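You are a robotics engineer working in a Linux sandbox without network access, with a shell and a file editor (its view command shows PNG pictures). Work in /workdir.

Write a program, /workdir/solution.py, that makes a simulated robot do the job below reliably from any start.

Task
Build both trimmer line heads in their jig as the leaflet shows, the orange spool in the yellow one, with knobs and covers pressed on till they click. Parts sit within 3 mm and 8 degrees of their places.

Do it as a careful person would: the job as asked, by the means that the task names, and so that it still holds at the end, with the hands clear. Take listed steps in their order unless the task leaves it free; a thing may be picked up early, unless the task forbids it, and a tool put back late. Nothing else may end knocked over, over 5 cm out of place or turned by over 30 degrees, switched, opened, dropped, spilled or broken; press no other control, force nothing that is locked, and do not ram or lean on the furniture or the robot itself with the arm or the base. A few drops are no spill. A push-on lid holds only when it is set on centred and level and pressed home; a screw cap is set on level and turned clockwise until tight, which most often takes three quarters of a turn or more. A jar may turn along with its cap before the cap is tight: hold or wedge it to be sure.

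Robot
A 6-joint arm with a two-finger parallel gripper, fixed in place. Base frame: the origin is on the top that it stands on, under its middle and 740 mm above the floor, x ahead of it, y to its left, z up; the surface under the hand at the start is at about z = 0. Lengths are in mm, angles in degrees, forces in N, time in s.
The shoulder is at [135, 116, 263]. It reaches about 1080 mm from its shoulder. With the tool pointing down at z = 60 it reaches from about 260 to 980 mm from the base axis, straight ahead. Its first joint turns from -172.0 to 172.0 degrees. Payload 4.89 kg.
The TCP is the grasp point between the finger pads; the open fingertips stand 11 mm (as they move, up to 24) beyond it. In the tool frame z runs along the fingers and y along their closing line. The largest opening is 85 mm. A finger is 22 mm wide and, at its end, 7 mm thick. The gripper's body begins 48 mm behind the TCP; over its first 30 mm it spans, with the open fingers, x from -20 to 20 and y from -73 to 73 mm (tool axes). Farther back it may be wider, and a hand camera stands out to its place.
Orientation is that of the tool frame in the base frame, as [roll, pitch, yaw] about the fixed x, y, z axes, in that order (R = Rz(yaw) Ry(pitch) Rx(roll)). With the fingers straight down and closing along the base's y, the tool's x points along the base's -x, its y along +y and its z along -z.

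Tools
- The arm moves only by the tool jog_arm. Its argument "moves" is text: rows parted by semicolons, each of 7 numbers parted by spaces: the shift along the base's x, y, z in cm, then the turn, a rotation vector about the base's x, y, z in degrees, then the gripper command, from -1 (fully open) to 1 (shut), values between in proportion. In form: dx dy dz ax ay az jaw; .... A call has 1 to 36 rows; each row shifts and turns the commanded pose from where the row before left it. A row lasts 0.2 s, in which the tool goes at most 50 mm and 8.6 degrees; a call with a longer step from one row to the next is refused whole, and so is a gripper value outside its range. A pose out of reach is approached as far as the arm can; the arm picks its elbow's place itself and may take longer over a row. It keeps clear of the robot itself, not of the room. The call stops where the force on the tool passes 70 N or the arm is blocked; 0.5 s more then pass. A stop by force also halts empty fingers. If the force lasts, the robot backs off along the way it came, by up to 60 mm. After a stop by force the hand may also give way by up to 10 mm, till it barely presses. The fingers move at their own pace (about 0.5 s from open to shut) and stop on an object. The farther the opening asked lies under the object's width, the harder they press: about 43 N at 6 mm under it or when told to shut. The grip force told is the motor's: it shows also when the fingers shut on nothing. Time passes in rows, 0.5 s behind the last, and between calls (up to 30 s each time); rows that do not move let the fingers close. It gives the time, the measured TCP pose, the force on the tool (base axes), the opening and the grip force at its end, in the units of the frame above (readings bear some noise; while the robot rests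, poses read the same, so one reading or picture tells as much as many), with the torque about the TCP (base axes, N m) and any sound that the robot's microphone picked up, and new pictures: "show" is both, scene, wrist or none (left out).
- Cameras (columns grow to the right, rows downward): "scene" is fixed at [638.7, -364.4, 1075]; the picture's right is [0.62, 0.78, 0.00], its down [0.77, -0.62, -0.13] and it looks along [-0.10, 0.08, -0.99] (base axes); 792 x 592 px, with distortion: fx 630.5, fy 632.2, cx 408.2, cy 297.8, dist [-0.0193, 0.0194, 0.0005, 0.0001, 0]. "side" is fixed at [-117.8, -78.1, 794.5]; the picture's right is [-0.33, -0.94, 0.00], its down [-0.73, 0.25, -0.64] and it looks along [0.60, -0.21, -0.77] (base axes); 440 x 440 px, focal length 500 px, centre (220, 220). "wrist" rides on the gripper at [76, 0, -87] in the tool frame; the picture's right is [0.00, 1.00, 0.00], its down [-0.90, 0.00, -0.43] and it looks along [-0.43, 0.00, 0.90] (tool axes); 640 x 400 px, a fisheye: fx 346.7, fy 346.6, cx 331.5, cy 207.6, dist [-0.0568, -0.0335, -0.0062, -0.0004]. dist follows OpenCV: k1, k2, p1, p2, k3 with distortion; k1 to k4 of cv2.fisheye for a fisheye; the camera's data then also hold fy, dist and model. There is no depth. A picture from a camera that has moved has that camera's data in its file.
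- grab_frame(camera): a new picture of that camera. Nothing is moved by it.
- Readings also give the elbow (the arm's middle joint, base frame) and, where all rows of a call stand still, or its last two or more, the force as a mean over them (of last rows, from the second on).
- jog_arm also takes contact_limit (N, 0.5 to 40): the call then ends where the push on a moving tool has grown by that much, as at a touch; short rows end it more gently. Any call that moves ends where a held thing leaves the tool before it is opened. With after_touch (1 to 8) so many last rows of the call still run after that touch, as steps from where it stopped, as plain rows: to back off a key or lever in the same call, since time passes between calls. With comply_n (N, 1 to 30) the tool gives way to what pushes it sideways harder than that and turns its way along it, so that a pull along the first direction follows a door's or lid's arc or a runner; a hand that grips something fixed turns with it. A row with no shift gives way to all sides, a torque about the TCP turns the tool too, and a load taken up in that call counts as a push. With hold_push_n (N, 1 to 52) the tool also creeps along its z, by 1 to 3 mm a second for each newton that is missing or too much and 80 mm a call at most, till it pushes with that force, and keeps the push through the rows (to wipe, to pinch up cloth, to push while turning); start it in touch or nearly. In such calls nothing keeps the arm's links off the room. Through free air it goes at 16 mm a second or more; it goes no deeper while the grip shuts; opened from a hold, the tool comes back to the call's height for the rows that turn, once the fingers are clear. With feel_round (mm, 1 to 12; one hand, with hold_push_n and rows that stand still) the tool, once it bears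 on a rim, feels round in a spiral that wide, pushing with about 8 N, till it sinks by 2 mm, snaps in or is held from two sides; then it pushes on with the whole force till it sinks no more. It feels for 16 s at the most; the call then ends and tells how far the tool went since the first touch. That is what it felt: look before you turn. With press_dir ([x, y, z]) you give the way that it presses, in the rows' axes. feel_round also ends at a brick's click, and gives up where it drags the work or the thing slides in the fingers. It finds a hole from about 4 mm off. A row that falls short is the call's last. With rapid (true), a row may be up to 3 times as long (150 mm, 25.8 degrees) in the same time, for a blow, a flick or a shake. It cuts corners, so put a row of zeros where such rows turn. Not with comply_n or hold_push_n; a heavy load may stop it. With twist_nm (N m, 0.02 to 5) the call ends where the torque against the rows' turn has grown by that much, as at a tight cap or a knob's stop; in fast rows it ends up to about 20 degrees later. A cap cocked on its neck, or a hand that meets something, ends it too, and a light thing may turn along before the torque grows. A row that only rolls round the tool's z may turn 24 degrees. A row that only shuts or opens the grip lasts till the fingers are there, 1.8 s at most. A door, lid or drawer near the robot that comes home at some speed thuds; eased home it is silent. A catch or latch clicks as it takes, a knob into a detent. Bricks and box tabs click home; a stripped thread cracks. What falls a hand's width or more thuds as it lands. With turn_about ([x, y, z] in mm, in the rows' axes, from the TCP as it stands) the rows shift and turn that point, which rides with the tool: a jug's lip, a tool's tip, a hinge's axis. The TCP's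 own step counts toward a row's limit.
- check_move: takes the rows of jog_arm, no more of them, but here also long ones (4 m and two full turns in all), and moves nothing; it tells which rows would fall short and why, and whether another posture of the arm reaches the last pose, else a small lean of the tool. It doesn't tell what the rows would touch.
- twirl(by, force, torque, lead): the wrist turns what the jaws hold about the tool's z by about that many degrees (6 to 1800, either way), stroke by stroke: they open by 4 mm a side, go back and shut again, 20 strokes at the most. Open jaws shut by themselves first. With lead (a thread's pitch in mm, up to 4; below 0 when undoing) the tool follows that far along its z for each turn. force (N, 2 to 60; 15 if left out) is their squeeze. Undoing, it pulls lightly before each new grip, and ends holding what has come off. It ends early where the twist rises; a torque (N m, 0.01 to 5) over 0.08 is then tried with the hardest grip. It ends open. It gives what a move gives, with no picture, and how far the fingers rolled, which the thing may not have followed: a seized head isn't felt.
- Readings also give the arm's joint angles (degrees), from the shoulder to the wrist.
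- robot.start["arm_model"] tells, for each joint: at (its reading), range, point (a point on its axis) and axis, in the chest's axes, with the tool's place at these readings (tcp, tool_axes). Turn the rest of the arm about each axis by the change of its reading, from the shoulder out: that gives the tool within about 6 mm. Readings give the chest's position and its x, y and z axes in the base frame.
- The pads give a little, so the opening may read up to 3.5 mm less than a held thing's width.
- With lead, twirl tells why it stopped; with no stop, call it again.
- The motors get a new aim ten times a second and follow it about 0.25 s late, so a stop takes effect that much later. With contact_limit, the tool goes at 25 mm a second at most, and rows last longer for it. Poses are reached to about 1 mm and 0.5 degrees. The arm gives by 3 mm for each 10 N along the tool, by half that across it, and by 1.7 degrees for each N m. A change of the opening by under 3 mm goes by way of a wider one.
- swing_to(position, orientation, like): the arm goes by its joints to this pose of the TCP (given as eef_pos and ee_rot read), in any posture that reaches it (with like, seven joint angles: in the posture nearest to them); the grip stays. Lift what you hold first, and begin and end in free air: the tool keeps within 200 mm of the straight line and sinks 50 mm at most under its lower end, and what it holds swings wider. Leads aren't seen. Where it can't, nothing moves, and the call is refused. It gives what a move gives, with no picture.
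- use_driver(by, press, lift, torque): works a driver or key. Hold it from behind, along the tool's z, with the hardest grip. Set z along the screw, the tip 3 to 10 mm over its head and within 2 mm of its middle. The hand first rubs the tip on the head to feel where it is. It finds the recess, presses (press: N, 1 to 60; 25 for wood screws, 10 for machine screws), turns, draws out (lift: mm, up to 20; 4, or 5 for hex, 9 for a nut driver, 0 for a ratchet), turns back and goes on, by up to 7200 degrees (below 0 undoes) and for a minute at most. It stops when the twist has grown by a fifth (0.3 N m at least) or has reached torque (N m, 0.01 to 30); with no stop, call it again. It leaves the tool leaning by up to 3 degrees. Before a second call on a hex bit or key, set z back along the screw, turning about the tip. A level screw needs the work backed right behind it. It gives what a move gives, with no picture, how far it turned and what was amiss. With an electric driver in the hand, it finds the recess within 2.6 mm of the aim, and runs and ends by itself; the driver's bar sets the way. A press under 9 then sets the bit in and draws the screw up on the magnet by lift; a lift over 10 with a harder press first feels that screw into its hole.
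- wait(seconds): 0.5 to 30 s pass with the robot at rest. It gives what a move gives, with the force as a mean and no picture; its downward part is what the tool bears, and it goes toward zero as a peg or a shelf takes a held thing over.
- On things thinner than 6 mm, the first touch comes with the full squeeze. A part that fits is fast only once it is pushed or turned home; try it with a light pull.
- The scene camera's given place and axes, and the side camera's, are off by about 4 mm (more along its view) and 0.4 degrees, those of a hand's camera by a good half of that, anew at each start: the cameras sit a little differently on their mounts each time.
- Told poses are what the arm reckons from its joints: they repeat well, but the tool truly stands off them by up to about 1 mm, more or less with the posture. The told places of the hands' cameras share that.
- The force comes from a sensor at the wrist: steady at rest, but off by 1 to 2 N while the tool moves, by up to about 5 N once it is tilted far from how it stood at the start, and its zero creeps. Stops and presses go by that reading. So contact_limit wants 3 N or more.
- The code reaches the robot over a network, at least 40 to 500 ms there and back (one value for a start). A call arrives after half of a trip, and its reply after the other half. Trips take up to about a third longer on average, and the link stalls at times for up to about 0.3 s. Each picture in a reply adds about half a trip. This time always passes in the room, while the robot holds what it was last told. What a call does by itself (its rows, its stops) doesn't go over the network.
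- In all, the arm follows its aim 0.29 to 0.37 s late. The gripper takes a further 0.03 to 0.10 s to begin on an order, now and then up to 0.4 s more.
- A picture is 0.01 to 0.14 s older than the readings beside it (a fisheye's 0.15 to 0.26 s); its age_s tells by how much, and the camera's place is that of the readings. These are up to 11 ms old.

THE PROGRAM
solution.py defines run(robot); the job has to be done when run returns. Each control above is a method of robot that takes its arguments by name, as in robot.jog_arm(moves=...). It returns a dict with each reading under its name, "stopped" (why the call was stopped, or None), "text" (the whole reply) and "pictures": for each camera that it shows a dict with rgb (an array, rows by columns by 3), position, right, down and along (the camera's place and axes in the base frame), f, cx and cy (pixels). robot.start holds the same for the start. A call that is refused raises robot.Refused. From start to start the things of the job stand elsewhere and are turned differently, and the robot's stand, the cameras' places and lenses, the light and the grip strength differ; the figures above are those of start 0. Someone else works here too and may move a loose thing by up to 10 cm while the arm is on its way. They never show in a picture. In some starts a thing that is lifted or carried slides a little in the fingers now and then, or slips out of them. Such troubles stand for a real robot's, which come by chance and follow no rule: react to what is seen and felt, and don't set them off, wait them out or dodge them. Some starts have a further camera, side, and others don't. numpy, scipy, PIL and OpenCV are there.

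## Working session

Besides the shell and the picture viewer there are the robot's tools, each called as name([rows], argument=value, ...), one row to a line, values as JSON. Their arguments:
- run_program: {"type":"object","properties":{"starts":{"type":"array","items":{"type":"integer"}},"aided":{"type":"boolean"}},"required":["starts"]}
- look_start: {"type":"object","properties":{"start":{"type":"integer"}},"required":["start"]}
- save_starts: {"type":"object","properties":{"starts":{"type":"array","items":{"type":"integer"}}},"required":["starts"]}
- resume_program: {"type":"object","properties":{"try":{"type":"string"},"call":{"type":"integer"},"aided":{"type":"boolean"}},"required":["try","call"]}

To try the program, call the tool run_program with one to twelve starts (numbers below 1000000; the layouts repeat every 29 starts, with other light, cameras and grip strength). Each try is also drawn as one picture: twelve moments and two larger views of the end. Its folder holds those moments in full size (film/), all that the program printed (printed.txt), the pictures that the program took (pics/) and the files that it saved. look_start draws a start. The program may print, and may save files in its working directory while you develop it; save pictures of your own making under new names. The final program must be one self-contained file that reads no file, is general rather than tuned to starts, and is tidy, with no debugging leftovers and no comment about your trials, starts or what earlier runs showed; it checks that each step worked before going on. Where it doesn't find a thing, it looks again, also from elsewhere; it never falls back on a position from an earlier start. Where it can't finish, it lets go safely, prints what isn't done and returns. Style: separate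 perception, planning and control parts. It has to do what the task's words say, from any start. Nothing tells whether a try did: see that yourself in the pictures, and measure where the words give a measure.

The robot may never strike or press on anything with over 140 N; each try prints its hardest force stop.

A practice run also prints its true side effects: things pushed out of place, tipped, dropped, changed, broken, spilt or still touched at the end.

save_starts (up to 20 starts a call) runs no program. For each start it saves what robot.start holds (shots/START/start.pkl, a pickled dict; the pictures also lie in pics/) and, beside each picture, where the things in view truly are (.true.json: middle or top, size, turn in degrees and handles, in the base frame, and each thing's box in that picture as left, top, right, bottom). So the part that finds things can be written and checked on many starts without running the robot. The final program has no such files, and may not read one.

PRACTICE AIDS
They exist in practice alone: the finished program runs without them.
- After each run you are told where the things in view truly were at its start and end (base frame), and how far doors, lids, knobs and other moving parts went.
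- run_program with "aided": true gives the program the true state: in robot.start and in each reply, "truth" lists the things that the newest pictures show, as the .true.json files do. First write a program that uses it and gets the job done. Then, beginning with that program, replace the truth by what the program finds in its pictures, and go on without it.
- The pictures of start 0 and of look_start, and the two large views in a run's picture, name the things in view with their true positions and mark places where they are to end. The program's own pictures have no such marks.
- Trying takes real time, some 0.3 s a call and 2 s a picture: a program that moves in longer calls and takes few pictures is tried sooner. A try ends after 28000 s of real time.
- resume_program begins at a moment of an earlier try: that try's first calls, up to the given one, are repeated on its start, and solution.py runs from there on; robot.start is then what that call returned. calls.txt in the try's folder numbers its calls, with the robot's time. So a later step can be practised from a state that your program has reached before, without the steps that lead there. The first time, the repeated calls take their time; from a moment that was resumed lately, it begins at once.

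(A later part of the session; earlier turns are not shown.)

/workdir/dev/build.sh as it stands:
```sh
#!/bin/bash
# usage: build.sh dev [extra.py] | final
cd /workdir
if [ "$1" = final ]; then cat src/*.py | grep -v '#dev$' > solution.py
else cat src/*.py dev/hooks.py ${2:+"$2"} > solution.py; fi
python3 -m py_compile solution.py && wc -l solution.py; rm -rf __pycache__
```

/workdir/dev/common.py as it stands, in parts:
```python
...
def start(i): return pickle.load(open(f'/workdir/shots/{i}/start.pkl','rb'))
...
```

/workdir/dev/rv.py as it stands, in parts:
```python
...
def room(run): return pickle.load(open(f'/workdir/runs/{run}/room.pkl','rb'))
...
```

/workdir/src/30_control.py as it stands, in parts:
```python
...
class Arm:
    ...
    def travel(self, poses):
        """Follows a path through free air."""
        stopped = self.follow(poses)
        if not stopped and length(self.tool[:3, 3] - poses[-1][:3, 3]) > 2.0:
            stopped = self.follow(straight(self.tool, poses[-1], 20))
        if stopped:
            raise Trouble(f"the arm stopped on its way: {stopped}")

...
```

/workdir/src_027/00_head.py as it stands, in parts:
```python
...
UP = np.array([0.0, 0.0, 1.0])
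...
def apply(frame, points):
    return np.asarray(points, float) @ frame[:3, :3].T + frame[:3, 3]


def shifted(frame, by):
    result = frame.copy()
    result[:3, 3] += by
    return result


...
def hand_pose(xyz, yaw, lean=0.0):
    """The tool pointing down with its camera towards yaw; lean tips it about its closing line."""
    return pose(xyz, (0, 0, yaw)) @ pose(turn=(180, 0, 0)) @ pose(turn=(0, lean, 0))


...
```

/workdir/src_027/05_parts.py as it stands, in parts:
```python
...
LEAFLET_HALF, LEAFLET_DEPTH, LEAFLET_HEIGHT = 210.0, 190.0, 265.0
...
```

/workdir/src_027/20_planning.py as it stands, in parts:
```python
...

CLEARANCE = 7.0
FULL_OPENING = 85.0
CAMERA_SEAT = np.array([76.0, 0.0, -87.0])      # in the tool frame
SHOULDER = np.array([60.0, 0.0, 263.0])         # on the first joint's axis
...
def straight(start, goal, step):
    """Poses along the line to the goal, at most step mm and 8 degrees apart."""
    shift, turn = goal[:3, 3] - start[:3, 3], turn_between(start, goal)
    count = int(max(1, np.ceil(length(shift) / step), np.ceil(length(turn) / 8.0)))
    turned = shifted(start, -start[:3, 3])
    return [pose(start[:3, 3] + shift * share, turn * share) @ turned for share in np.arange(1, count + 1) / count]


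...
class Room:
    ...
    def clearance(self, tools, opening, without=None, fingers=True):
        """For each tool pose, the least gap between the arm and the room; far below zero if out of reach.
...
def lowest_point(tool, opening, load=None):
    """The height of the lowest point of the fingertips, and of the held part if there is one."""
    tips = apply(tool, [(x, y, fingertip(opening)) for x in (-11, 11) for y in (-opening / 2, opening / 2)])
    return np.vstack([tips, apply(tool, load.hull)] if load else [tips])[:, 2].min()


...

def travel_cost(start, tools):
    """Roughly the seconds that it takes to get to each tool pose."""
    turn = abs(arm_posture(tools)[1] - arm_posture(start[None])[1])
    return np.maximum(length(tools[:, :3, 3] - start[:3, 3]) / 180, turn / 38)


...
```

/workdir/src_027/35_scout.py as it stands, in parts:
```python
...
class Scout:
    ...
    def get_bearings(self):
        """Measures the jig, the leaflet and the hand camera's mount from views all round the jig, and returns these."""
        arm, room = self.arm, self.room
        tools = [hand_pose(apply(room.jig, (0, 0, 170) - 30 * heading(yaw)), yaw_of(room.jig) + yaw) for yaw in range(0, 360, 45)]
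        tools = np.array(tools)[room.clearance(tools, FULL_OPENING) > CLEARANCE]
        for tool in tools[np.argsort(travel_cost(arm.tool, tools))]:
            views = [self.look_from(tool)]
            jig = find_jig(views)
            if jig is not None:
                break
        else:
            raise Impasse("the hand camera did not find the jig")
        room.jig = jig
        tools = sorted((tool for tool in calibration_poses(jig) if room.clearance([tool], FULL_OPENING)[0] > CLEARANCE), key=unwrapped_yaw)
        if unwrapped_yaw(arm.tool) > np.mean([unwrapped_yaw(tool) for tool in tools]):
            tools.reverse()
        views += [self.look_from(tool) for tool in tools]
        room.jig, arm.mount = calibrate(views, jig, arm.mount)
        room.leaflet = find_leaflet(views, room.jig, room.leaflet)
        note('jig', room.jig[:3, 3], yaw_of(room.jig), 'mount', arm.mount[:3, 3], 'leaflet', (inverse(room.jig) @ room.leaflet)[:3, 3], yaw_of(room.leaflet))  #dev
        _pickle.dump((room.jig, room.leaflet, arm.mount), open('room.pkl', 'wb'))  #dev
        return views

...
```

```bash
cd /workdir; cat > dev/sheet.py <<'E'
import sys, cv2, numpy as np, glob
run=sys.argv[1]; lo,hi=int(sys.argv[2]),int(sys.argv[3]); cols=int(sys.argv[4]) if len(sys.argv)>4 else 4
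fs=[f for f in sorted(glob.glob(f'/workdir/runs/{run}/pics/*_wrist.png')) if lo<=int(f.split('/')[-1][:3])<=hi]
ims=[]
for f in fs:
    im=cv2.resize(cv2.imread(f),(480,300)); cv2.putText(im,f.split('/')[-1][:3],(5,20),0,0.7,(255,255,255),2); ims.append(im)
while len(ims)%cols: ims.append(ims[0]*0)
cv2.imwrite('/workdir/v/a.png',np.vstack([np.hstack(ims[i:i+cols]) for i in range(0,len(ims),cols)]))
E
python3 dev/sheet.py 028_start141 117 166; python3 - <<'E'
p='/workdir/src/20_planning.py'
s=open(p).read()
old='''def travel_cost(start, tools):'''
new='''def plan_escape(room, start, opening):
    """A way out of a tight place: up until the fingers are above the leaflet, then towards the jig as far as need be."""
    above = shifted(start, max(0.0, LEAFLET_HEIGHT + 25 - lowest_point(start, opening)) * UP)
    way = straight(above, shifted(above, (room.jig - above)[:3, 3] * [1, 1, 0]), 30)
    return straight(start, above, 15) + way[:np.minimum(room.clearance(way, opening), ELBOW_ROOM).argmax() + 1]


def travel_cost(start, tools):'''
s=s.replace(old,new)
s=s.replace("CLEARANCE = 7.0\n","CLEARANCE = 7.0\nELBOW_ROOM = 40.0       # the gap that is kept while the room is known only roughly\n")
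open(p,'w').write(s)
p='/workdir/src/35_scout.py'
s=open(p).read()
old='''        arm, room = self.arm, self.room
        tools = [hand_pose(apply(room.jig, (0, 0, 170)'''
new='''        arm, room = self.arm, self.room
        if room.clearance([arm.tool], arm.opening)[0] < ELBOW_ROOM:
            arm.travel(plan_escape(room, arm.tool, arm.opening))
        tools = [hand_pose(apply(room.jig, (0, 0, 170)'''
assert old in s
s=s.replace(old,new)
open(p,'w').write(s)
E
dev/build.sh final
```

```text
1846 solution.py
```

View /workdir/v/a.png

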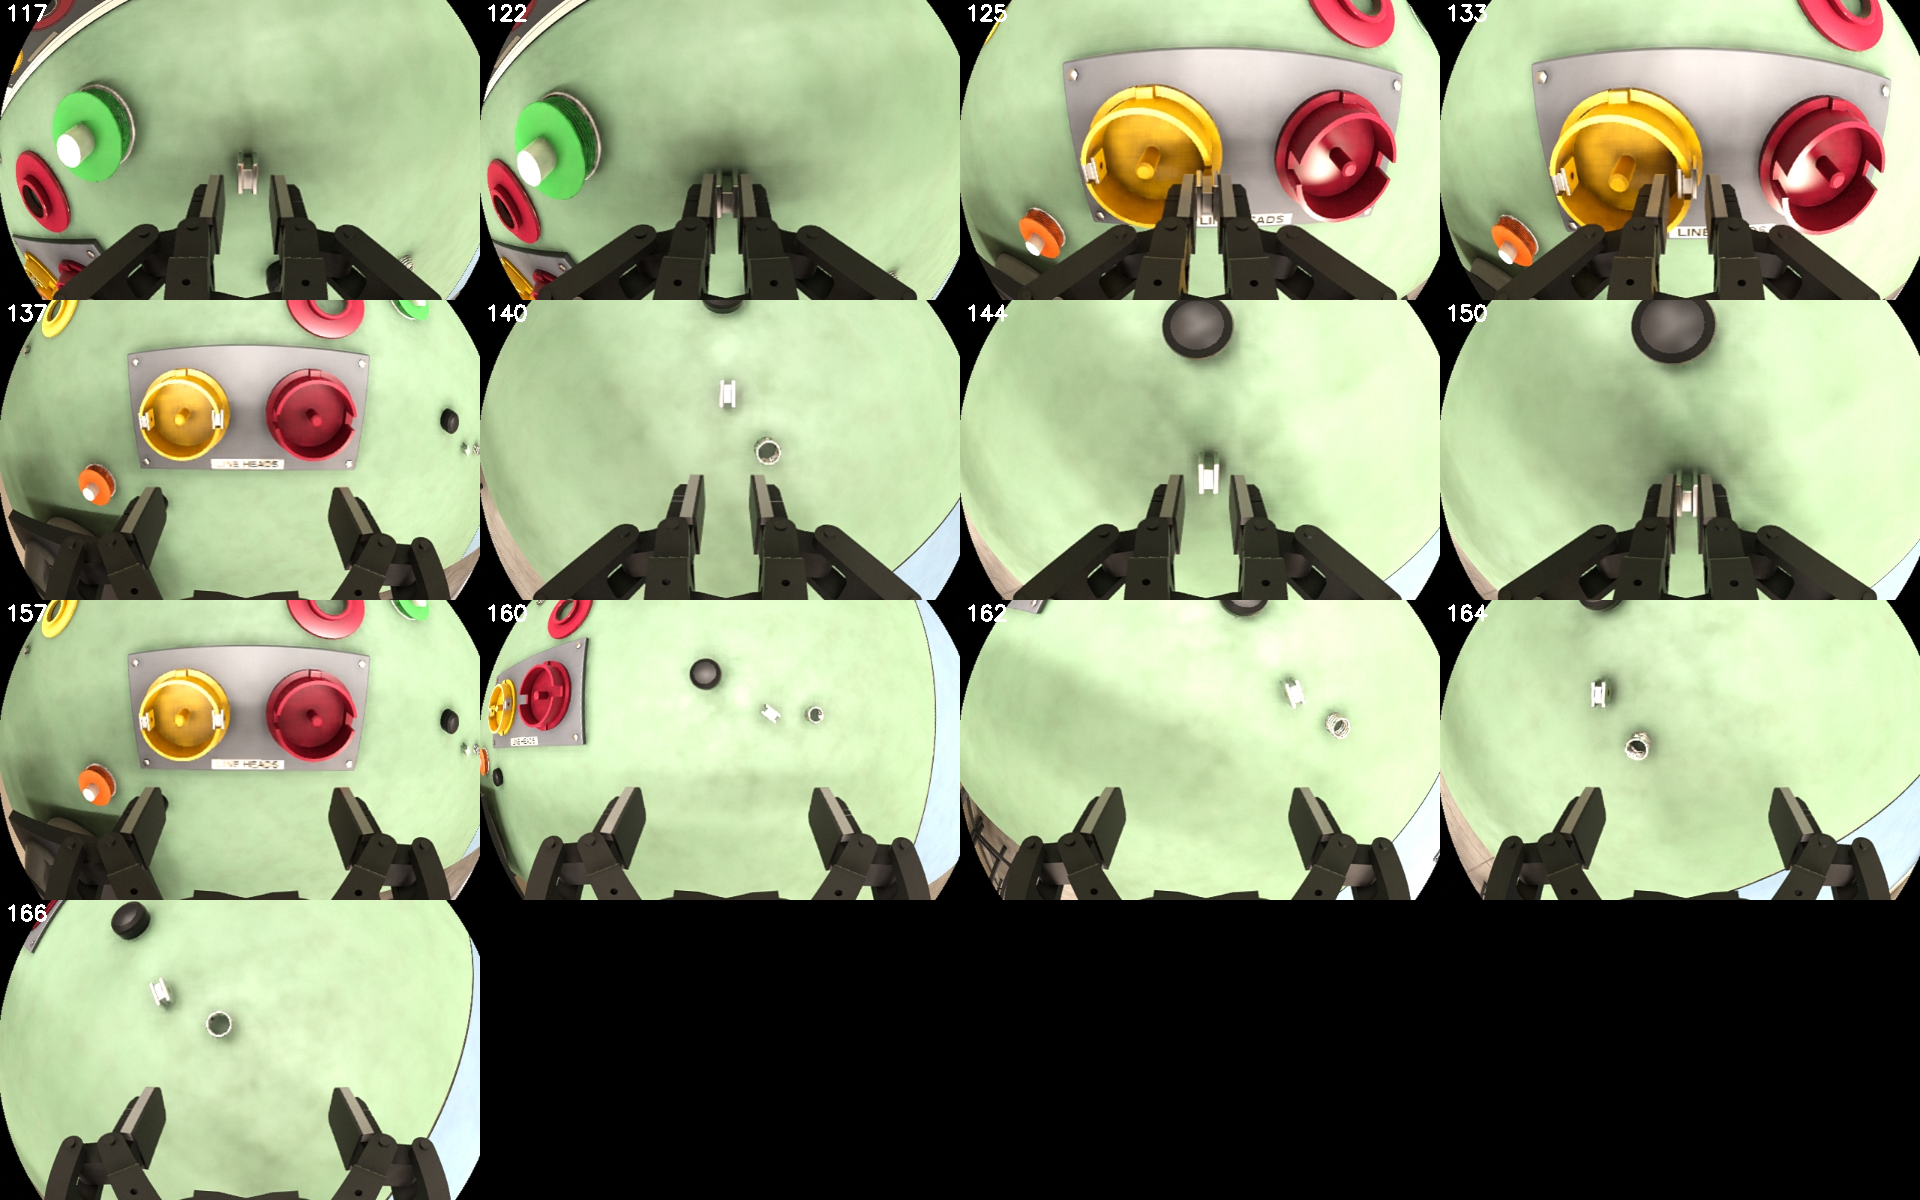

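```bash
cd /workdir; dev/build.sh dev; cat dev/hooks.py; cat dev/summ.py
```

```text
1900 solution.py
import time as _time, pickle as _pickle
_F = open('log.txt', 'w')
np.set_printoptions(precision=2, suppress=True, linewidth=200)
_N = [0, 0]
def note(*a): print(*[('%.2f' % x if isinstance(x, float) else x) for x in a], file=_F, flush=True)
_SKIP = ('text','pictures','truth','clock','eef_pos','ee_rot','force','mean force','ft_torque','opening','grasp_force','joint angles','elbow','chest position','chest axes','stopped')
def trace(arm, goal, options):
    r = arm.reading; _N[0] += 1
    extra = {k: str(v)[:150] for k, v in r.items() if k not in _SKIP and v is not None and 'joints allow' not in k and 'stopped in' not in k}
    if r.get('pictures'):
        _N[1] += 1; extra['pic'] = _N[1]
        with open('views.pkl', 'ab') as f: _pickle.dump((_N[1], arm.tool, arm.opening, arm.mount, r.get('truth'), r['pictures']['wrist']['position']), f)
    note('   >', r['clock'], r['eef_pos'], r['ee_rot'], 'F', r.get('mean force', r['force']), 'o', r['opening'], r['grasp_force'],
         {k: v for k, v in options.items() if k != 'show'} or '', (r['stopped'] or '')[:110], extra or '')
def truth_near(arm, frame, within=30, name=''):
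    return [(t['name'], t['centre'], t['yaw'], t['tilt'], t['foot_top_z']) for t in arm.reading.get('truth') or []
            if np.hypot(*(np.array(t['centre'][:2]) - frame[:2, 3])) < within and name in t['name']]
def keep(tag, views, *rest):
    with open('kept.pkl', 'ab') as f: _pickle.dump((tag, _N[1], len(views), [(r.jig, r.leaflet, [[(p.kind.name, p.colour, p.pose, p.astray) for p in ps] for ps in (r.loose, r.placed)]) if isinstance(r, Room) else r for r in rest]), f)
import re,sys,glob,numpy as np
# one short report per run: troubles, repeated insertions, odd placings
for f in sorted(sum([glob.glob(f'/workdir/runs/{a}*/log.txt') for a in sys.argv[1:]],[])):
    L=open(f).read().split('\n'); step=''; n=0; out=[]; clock=0; pic=0; placed=0
    for l in L:
        if l.startswith('   >'):
            clock=l.split()[1]; m=re.search(r"'pic': (\d+)",l); pic=m.group(1) if m else pic
            m=re.search(r"'heard': '(.*?)'",l)
            if m and m.group(1)!='snap': out.append(f'  {clock} heard {m.group(1)}')
        if l.startswith('====='): step=l[6:].replace(' of the','').replace(' head',''); n=0
        if l.startswith('INSERT'): n+=1
        if l.startswith(('TROUBLE','TRUTH','FOUND')): out.append(f'  {clock} p{pic} {step}: {l[:230]}')
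        if l.startswith('PLACED'):
            placed+=1; m=re.match(r'PLACED .*? \[(.*?)\] (\S+) \[(.*?)\] (\[.*?\]) (.*)',l); off=np.array(m.group(1).split(),float); sc=float(m.group(3)); T=eval(m.group(5))
            if n>1 or np.hypot(*off[:2])>1.2 or sc<0.35 or any(2<t[3]<178 for t in T): out.append(f'  {clock} p{pic} {step}: {n} checks, off {off[:2]} score {sc} {[t[1:4] for t in T]}')
    print(f.split('/')[-2],'placed',placed,'t',clock); 
    if out: print('\n'.join(out[:40]))
```

run_program(starts=[141,145,146])

```text
start 141: the program ran to its end; ended at 673 s after 412 calls; force stops 0; side effects: none; picture: runs/030_start141/film.png
truly, at the start (base frame, mm): line eyelet middle [437.0, 16.0, 8.0], turned 142.0 degrees; line eyelet middle [371.0, -139.0, 8.0], turned 150.0 degrees; yellow housing middle [153.0, -399.0, 17.0], turned -62.0 degrees; coil spring middle [492.0, -337.0, 8.0], turned -96.0 degrees; orange line spool middle [201.0, -135.0, 20.0], turned -173.0 degrees; line eyelet middle [262.0, -715.0, 8.0], turned -35.0 degrees; line eyelet middle [413.0, -637.0, 8.0], turned 76.0 degrees; red housing middle [127.0, -631.0, 17.0], turned -28.0 degrees; coil spring middle [263.0, -768.0, 8.0], turned -66.0 degrees; green line spool middle [464.0, -547.0, 20.0], turned -98.0 degrees; bump knob middle [172.0, -224.0, 12.0], turned 154.0 degrees; yellow cover middle [475.0, -77.0, 10.0], turned -96.0 degrees; bump knob middle [358.0, -581.0, 12.0], turned -122.0 degrees; red cover middle [429.0, -434.0, 10.0], turned 32.0 degrees; line head leaflet middle [626.0, -422.0, 133.0], turned -89.0 degrees
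truly, at the end (base frame, mm): line eyelet middle [301.0, -457.0, 31.0], turned 90.0 degrees; line eyelet middle [301.0, -243.0, 31.0], turned 90.0 degrees; yellow housing middle [300.0, -282.0, 27.0], turned -90.0 degrees; coil spring middle [300.0, -282.0, 22.0], turned -7.0 degrees; orange line spool middle [300.0, -283.0, 38.0], turned 139.0 degrees; line eyelet middle [300.0, -379.0, 31.0], turned -90.0 degrees; line eyelet middle [300.0, -321.0, 31.0], turned 90.0 degrees; red housing middle [300.0, -418.0, 27.0], turned -90.0 degrees; coil spring middle [300.0, -418.0, 22.0], turned -67.0 degrees; green line spool middle [300.0, -418.0, 38.0], turned -7.0 degrees; bump knob middle [300.0, -283.0, 56.0], turned 78.0 degrees; yellow cover middle [300.0, -282.0, 49.0], turned -9.0 degrees; bump knob middle [300.0, -418.0, 56.0], turned -33.0 degrees; red cover middle [300.0, -418.0, 49.0], turned 121.0 degrees; line head leaflet middle [626.0, -422.0, 133.0], turned -89.0 degrees
Trying again with the eyelet of the red head: the eyelet has moved.
Trying again with the eyelet of the red head: the eyelet does not sit in the fingers as it did.
Both heads are built.

start 145: the program ran to its end; ended at 670 s after 380 calls; force stops 0; side effects: none; picture: runs/030_start145/film.png
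truly, at the start (base frame, mm): line eyelet middle [576.0, -120.0, 8.0], turned 86.0 degrees; line eyelet middle [725.0, -218.0, 8.0], turned -117.0 degrees; yellow housing middle [875.0, -312.0, 17.0], turned -168.0 degrees; coil spring middle [699.0, -268.0, 8.0], turned 117.0 degrees; orange line spool middle [474.0, -86.0, 20.0], turned -105.0 degrees; line eyelet middle [383.0, -90.0, 8.0], turned 94.0 degrees; line eyelet middle [291.0, -318.0, 8.0], turned 54.0 degrees; red housing middle [351.0, -4.0, 17.0], turned -67.0 degrees; coil spring middle [203.0, -310.0, 8.0], turned -123.0 degrees; green line spool middle [289.0, -228.0, 20.0], turned 178.0 degrees; bump knob middle [650.0, -61.0, 12.0], turned -64.0 degrees; yellow cover middle [675.0, -398.0, 10.0], turned -80.0 degrees; bump knob middle [252.0, -363.0, 12.0], turned -90.0 degrees; red cover middle [532.0, -375.0, 10.0], turned -50.0 degrees; line head leaflet middle [383.0, -563.0, 133.0], turned -178.0 degrees
truly, at the end (base frame, mm): line eyelet middle [530.0, -251.0, 31.0], turned 0.0 degrees; line eyelet middle [608.0, -250.0, 31.0], turned -180.0 degrees; yellow housing middle [569.0, -250.0, 27.0], turned -180.0 degrees; coil spring middle [569.0, -250.0, 22.0], turned 87.0 degrees; orange line spool middle [568.0, -250.0, 38.0], turned -16.0 degrees; line eyelet middle [393.0, -249.0, 31.0], turned -180.0 degrees; line eyelet middle [471.0, -250.0, 31.0], turned 0.0 degrees; red housing middle [432.0, -250.0, 27.0], turned 0.0 degrees; coil spring middle [432.0, -249.0, 22.0], turned 147.0 degrees; green line spool middle [432.0, -250.0, 38.0], turned 142.0 degrees; bump knob middle [568.0, -250.0, 56.0], turned -111.0 degrees; yellow cover middle [569.0, -250.0, 49.0], turned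 5.0 degrees; bump knob middle [432.0, -250.0, 56.0], turned -135.0 degrees; red cover middle [432.0, -250.0, 49.0], turned -142.0 degrees; line head leaflet middle [383.0, -563.0, 133.0], turned -178.0 degrees
Trying again with the eyelet of the yellow head: the eyelet does not sit in the fingers as it did.
Both heads are built.

start 146: the program ran to its end; ended at 662 s after 370 calls; force stops 0; side effects: none; picture: runs/030_start146/film.png
truly, at the start (base frame, mm): line eyelet middle [851.0, -398.0, 8.0], turned 63.0 degrees; line eyelet middle [605.0, -443.0, 8.0], turned 179.0 degrees; yellow housing middle [681.0, -136.0, 17.0], turned -15.0 degrees; coil spring middle [722.0, -403.0, 8.0], turned 22.0 degrees; orange line spool middle [774.0, -282.0, 20.0], turned -83.0 degrees; line eyelet middle [162.0, -350.0, 8.0], turned -65.0 degrees; line eyelet middle [346.0, -352.0, 8.0], turned 152.0 degrees; red housing middle [373.0, -151.0, 17.0], turned -154.0 degrees; coil spring middle [369.0, -258.0, 8.0], turned -71.0 degrees; green line spool middle [272.0, -370.0, 20.0], turned 108.0 degrees; bump knob middle [861.0, -501.0, 12.0], turned 47.0 degrees; yellow cover middle [516.0, -120.0, 10.0], turned -128.0 degrees; bump knob middle [255.0, -540.0, 12.0], turned 172.0 degrees; red cover middle [464.0, -429.0, 10.0], turned 116.0 degrees; line head leaflet middle [537.0, -604.0, 133.0], turned -180.0 degrees
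truly, at the end (base frame, mm): line eyelet middle [522.0, -300.0, 31.0], turned 0.0 degrees; line eyelet middle [658.0, -300.0, 31.0], turned 180.0 degrees; yellow housing middle [618.0, -300.0, 27.0], turned 0.0 degrees; coil spring middle [619.0, -299.0, 22.0], turned 111.0 degrees; orange line spool middle [618.0, -300.0, 38.0], turned -127.0 degrees; line eyelet middle [444.0, -299.0, 31.0], turned -1.0 degrees; line eyelet middle [579.0, -299.0, 31.0], turned 179.0 degrees; red housing middle [483.0, -300.0, 27.0], turned 180.0 degrees; coil spring middle [483.0, -300.0, 22.0], turned -40.0 degrees; green line spool middle [483.0, -300.0, 38.0], turned 69.0 degrees; bump knob middle [618.0, -300.0, 56.0], turned 31.0 degrees; yellow cover middle [618.0, -300.0, 49.0], turned -175.0 degrees; bump knob middle [483.0, -300.0, 56.0], turned 155.0 degrees; red cover middle [483.0, -300.0, 49.0], turned 28.0 degrees; line head leaflet middle [537.0, -604.0, 133.0], turned -180.0 degrees
Trying again with the yellow housing of the yellow head: the yellow housing is not where it was seen.
Both heads are built.
```

```bash
cd /workdir; python3 dev/sheet.py 028_start141 269 384 5; awk '$1>=275 && $1<=384 {printf "%s:%s:%s ", $1,$2,substr($4,1,3)}' runs/028_start141/calls.txt
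```

```text
275:462.6:jog 276:463.6:jog 277:466.4:jog 278:468.1:jog 279:469.1:jog 280:470.3:jog 281:472.7:jog 282:473.8:jog 283:475.4:jog 284:478.2:jog 285:479.5:jog 286:480.8:jog 287:481.8:jog 288:483.0:jog 289:486.3:jog 290:487.3:jog 291:487.7:che 292:490.2:jog 293:491.2:jog 294:492.4:che 295:493.9:jog 296:494.9:jog 297:496.5:jog 298:499.2:jog 299:500.4:jog 300:501.4:jog 301:502.6:jog 302:505.5:jog 303:506.5:jog 304:508.1:jog 305:510.9:jog 306:512.6:jog 307:513.8:jog 308:514.8:jog 309:516.2:jog 310:519.6:jog 311:520.6:jog 312:522.3:che 313:524.6:jog 314:525.6:jog 315:527.4:che 316:529.1:jog 317:530.1:jog 318:531.7:jog 319:533.1:jog 320:536.2:jog 321:538.3:jog 322:539.3:jog 323:539.5:gra 324:540.0:che 325:542.1:jog 326:543.9:jog 327:545.2:jog 328:546.4:jog 329:546.7:che 330:548.4:jog 331:550.2:jog 332:551.3:jog 333:552.6:che 334:554.3:jog 335:555.4:jog 336:558.3:jog 337:560.2:jog 338:561.2:jog 339:562.4:jog 340:565.6:jog 341:566.6:jog 342:568.2:jog 343:569.7:jog 344:571.9:jog 345:573.6:jog 346:574.8:jog 347:575.9:jog 348:576.9:jog 349:578.0:jog 350:581.3:jog 351:582.3:jog 352:582.7:che 353:585.4:jog 354:586.4:jog 355:587.1:che 356:589.0:jog 357:590.0:jog 358:590.9:che 359:592.8:jog 360:593.8:jog 361:596.8:jog 362:598.6:jog 363:599.6:jog 364:600.8:jog 365:604.9:jog 366:605.9:jog 367:607.9:jog 368:610.3:jog 369:611.5:jog 370:612.8:jog 371:613.8:jog 372:615.0:jog 373:618.3:jog 374:619.4:jog 375:619.8:che 376:623.0:jog 377:624.1:jog 378:625.0:che 379:626.9:jog 380:627.9:jog 381:629.5:jog 382:631.0:jog 383:633.2:jog 384:635.0:jog 
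```

View /workdir/v/a.png

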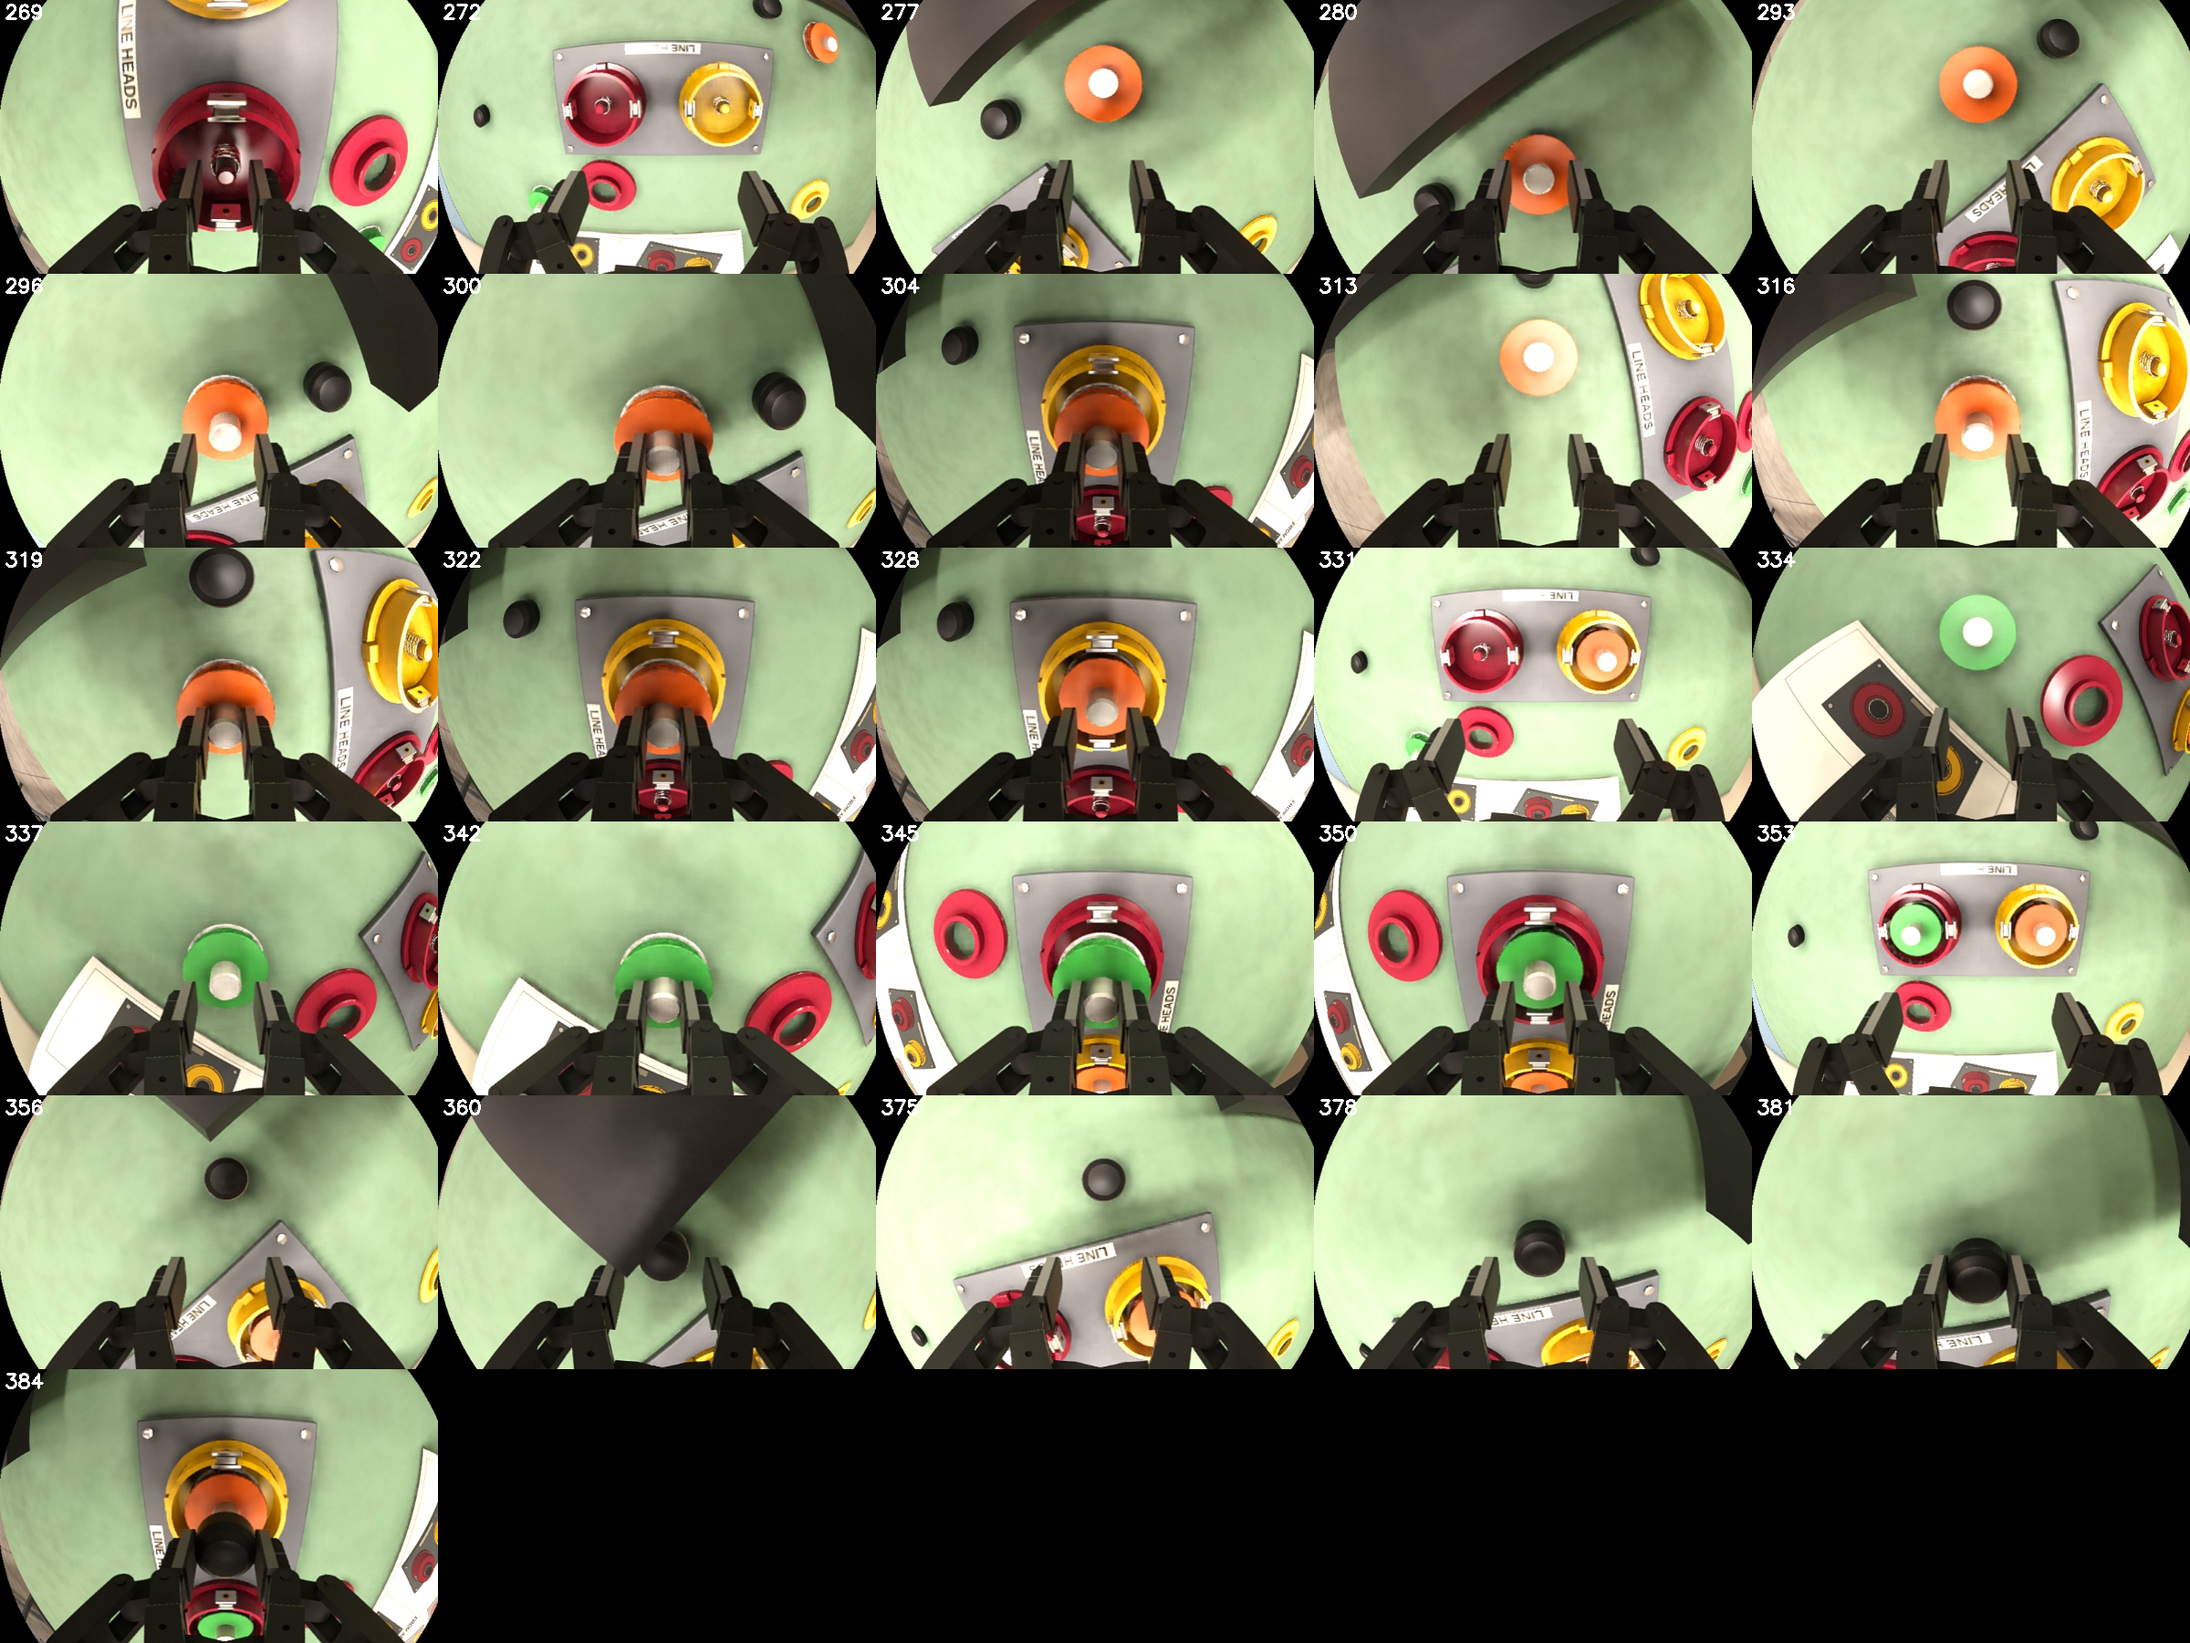

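```bash
cd /workdir; cat > solution.py <<'E'
def run(robot):
    print(robot.start["text"][:900])
E
awk '$1>=238 && $1<=262 {printf "%s:%s:%s ", $1,$2,substr($4,1,3)}' runs/028_start141/calls.txt; echo; grep -n -A14 "^grasp.*(array" runs/030_start141/log.txt | cut -c1-210 | grep -v "settle\|near\|two" | head -50
```

```text
238:410.8:jog 239:413.0:che 240:414.6:jog 241:415.8:jog 242:417.4:jog 243:420.0:jog 244:421.3:jog 245:422.3:jog 246:422.5:gra 247:423.0:che 248:426.4:jog 249:428.6:jog 250:429.9:jog 251:431.5:jog 252:431.8:che 253:433.3:jog 254:434.3:jog 255:434.9:che 256:436.6:jog 257:437.6:jog 258:439.2:jog 259:441.9:jog 260:443.1:jog 261:444.1:jog 262:445.3:jog 
488:grasp orange spool (array([ 205.84, -138.49,   48.9 ]), -36, -22, np.int64(-22), np.True_, np.float64(33.0), np.float64(20.0))
489-   > 410.60 [246.1, -168.0, 94.9] [-179.6, -12.0, 143.8] F [0.1, -2.0, -1.0] o 32.80 0.00   
490-   > 411.60 [246.0, -167.8, 94.9] [-179.6, -12.0, 143.8] F [0.52, -2.09, -0.89] o 32.80 0.00   {'pic': 75}
491-above orange spool (array([ 200.87, -134.59,    0.  ]), np.float64(-0.5380321172861848), 0.8519454601791325) []
492-  stock orange spool [ 200.88 -134.61   20.  ] False 0.85 0.58 []
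493-  stock knob [ 171.9  -223.47   12.  ] False 0.83 0.64 []
494-  stock orange spool [ 200.87 -134.59   20.  ] False 0.85 0.58 []
495-   direct gaps [-100. -100. -100. -100. -100. -100. -100. -100. -100. -100. -100. -100. -100. -100. -100. -100. -100. -100. -100. -100. -100. -100. -100. -100.]
496-   cost 18.76
497:grasp orange spool (array([ 205.12, -137.74,   49.69]), 143, 26, np.int64(26), np.True_, np.float64(33.0), np.float64(20.0))
498-   > 415.50 [205.3, -137.3, 74.7] [179.7, -25.9, 143.4] F [0.3, -2.5, -1.3] o 32.80 0.00   
499-   > 416.50 [205.4, -137.3, 74.7] [179.7, -25.9, 143.4] F [0.02, -2.26, -1.05] o 32.80 0.00   {'pic': 76}
503-   > 419.30 [205.5, -137.6, 49.5] [179.7, -25.9, 143.4] F [0.2, -1.0, -0.9] o 32.80 0.10 {'contact_limit': 5}  
504-   > 420.60 [205.6, -137.6, 49.6] [179.6, -25.9, 143.4] F [0.15, -1.11, -0.72] o 20.20 36.90   
505-   > 421.60 [205.1, -137.2, 61.7] [179.7, -25.9, 143.4] F [0.6, -2.1, -1.3] o 20.20 37.20   
506-===== orange spool of the yellow head
507-   > 425.80 [161.5, -305.1, 64.3] [-179.9, -26.1, 143.3] F [0.5, -1.0, -1.9] o 20.20 36.70   
508-   > 427.90 [161.4, -304.8, 49.7] [-179.9, -26.1, 143.3] F [0.2, -2.5, 0.0] o 20.20 36.80 {'contact_limit': 4} stopped in row 7: the force on the tool changed by as much as was asked; the commanded pose now
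509-   > 429.20 [161.3, -304.7, 49.7] [-179.9, -26.1, 143.3] F [-0.02, -2.37, -0.5] o 28.40 0.00   
510-   > 430.80 [161.1, -304.6, 90.1] [-179.9, -26.1, 143.3] F [0.4, -1.7, -1.0] o 28.40 0.10   
511-SETDOWN [ 156.47 -301.93   20.32] []
--
598:grasp knob (array([ 176.62, -229.33,   26.17]), 139, 13, np.int64(13), np.True_, np.float64(46.0), np.float64(33.0))
599-   > 502.00 [213.7, -261.3, 93.8] [-179.7, -11.8, 138.7] F [-0.1, -2.0, -0.2] o 46.40 0.00   
600-   > 503.00 [214.0, -261.2, 93.9] [-179.7, -11.9, 138.8] F [0.04, -1.54, -0.33] o 46.40 0.00   {'pic': 89}
601-above knob (array([ 171.4 , -224.43,   -0.  ]), np.float64(-1.1681097959077569), 0.8766617241470028) []
602-  stock knob [ 171.42 -224.46   12.  ] False 0.88 0.57 []
603-  stock knob [ 171.4  -224.43   12.  ] False 0.88 0.57 []
604-   direct gaps [-100. -100. -100. -100. -100. -100. -100. -100. -100. -100. -100. -100. -100. -100. -100. -100. -100. -100. -100. -100. -100. -100. -100. -100.]
605-   cost 19.38
606:grasp knob (array([ 176.96, -228.94,   26.17]), 141, 13, np.int64(13), np.True_, np.float64(46.0), np.float64(33.0))
607-   > 506.60 [176.5, -229.0, 58.7] [-180.0, -13.3, 141.1] F [0.5, -1.3, -0.6] o 46.40 0.00   
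608-   > 507.60 [176.6, -229.2, 58.9] [-180.0, -13.3, 141.0] F [0.24, -1.39, -0.48] o 46.40 0.00   {'pic': 90}
612-   > 509.30 [176.4, -229.1, 57.9] [179.7, -12.6, 142.1] F [-0.9, -1.9, -0.3] o 46.40 0.10   
614-   > 510.70 [178.1, -228.7, 58.6] [180.0, -13.3, 142.0] F [-0.2, -2.1, -0.7] o 46.40 0.00   
616-   > 512.20 [176.4, -228.8, 58.2] [-179.8, -12.8, 142.5] F [0.0, -1.8, 0.2] o 46.40 0.10   
618-   > 515.20 [176.5, -229.0, 26.4] [-179.8, -12.8, 142.5] F [-0.3, -1.2, -0.3] o 46.40 0.10 {'contact_limit': 5}  
619-   > 517.10 [176.5, -229.0, 26.4] [-179.8, -12.8, 142.5] F [-0.31, -1.24, -0.4] o 34.60 36.80   
620-   > 518.10 [176.5, -229.0, 38.1] [-179.8, -12.8, 142.5] F [0.3, -1.2, -0.8] o 34.60 36.90   
```

resume_program(try="028_start141", call=321)

```text
start 141: the program ran to its end; ended at 538 s after 0 calls; force stops 1, the hardest at 70 N; side effects: head yellow knob is still touched; picture: runs/031_start141/film.png
truly, at the start (base frame, mm): line eyelet middle [437.0, 16.0, 8.0], turned 142.0 degrees; line eyelet middle [371.0, -139.0, 8.0], turned 150.0 degrees; yellow housing middle [153.0, -399.0, 17.0], turned -62.0 degrees; coil spring middle [492.0, -337.0, 8.0], turned -96.0 degrees; orange line spool middle [201.0, -135.0, 20.0], turned -173.0 degrees; line eyelet middle [262.0, -715.0, 8.0], turned -35.0 degrees; line eyelet middle [413.0, -637.0, 8.0], turned 76.0 degrees; red housing middle [127.0, -631.0, 17.0], turned -28.0 degrees; coil spring middle [263.0, -768.0, 8.0], turned -66.0 degrees; green line spool middle [464.0, -547.0, 20.0], turned -98.0 degrees; bump knob middle [172.0, -224.0, 12.0], turned 154.0 degrees; yellow cover middle [475.0, -77.0, 10.0], turned -96.0 degrees; bump knob middle [358.0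, -581.0, 12.0], turned -122.0 degrees; red cover middle [429.0, -434.0, 10.0], turned 32.0 degrees; line head leaflet middle [626.0, -422.0, 133.0], turned -89.0 degrees
truly, at the end (base frame, mm): line eyelet middle [300.0, -457.0, 31.0], turned 90.0 degrees; line eyelet middle [300.0, -243.0, 31.0], turned 90.0 degrees; yellow housing middle [300.0, -282.0, 27.0], turned -90.0 degrees; coil spring middle [300.0, -283.0, 22.0], turned 174.0 degrees; orange line spool middle [300.0, -282.0, 38.0], turned 138.0 degrees; line eyelet middle [300.0, -379.0, 31.0], turned -90.0 degrees; line eyelet middle [300.0, -321.0, 31.0], turned 90.0 degrees; red housing middle [300.0, -418.0, 27.0], turned -90.0 degrees; coil spring middle [300.0, -418.0, 22.0], turned -66.0 degrees; green line spool middle [300.0, -418.0, 38.0], turned -47.0 degrees; bump knob middle [171.0, -224.0, 12.0], turned 153.0 degrees; yellow cover middle [475.0, -77.0, 10.0], turned -96.0 degrees; bump knob middle [306.0, -645.0, 12.0], turned -116.0 degrees; red cover middle [429.0, -434.0, 10.0], turned 32.0 degrees
clock: 538.3
eef_pos: [176.0, -229.1, 25.3]
ee_rot: [-180.0, -12.9, 133.5]
force: [-1.0, -0.6, -0.6]
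mean force: [0.14, -1.26, 2.9]
ft_torque: [0.11, -0.12, -0.02]
opening: 34.9
grasp_force: 36.8
joint angles: [-86.0, 17.9, 0.0, 154.9, 162.8, 98.2, -38.8]
elbow: [75.9, -129.8, 667.0]
joints allow a turn about the tool's z of: [50.0, -60.0]
chest position: [-0.1, 0.1, 263.0]
chest axes: [[1.0, 0.0, 0.0], [0.0, 1.0, 0.0], [0.0, 0.0, 1.0]]
stops so far: 1, the hardest at 70 N
stopped in row 1: the force on the tool passed its limit at 70 N (the readings are from after the stop); the commanded pose is now the measured one
```

```bash
cd /workdir; dev/build.sh dev; ls runs/028_start146/pics | grep png | tail -42 | tr '\n' ' '
```

```text
1900 solution.py
372_wrist.png 375_wrist.png 378_wrist.png 382_wrist.png 386_wrist.png 392_wrist.png 395_wrist.png 397_wrist.png 399_wrist.png 402_wrist.png 404_wrist.png 406_wrist.png 408_wrist.png 410_wrist.png 413_wrist.png 415_wrist.png 417_wrist.png 419_wrist.png 421_wrist.png 423_wrist.png 426_wrist.png 428_wrist.png 430_wrist.png 432_wrist.png 434_wrist.png 436_wrist.png 438_wrist.png 441_wrist.png 452_wrist.png 454_wrist.png 456_wrist.png 459_wrist.png 469_wrist.png 471_wrist.png 473_wrist.png 476_wrist.png 480_wrist.png 483_wrist.png 487_wrist.png 490_wrist.png 497_wrist.png 500_wrist.png 
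```

```bash
cd /workdir; sed -i 's/cv2.resize(cv2.imread(f),(480,300))/cv2.resize(cv2.imread(f),(360,225))/' dev/sheet.py; python3 dev/sheet.py 028_start146 392 490 6
```

```text
(no output)
```

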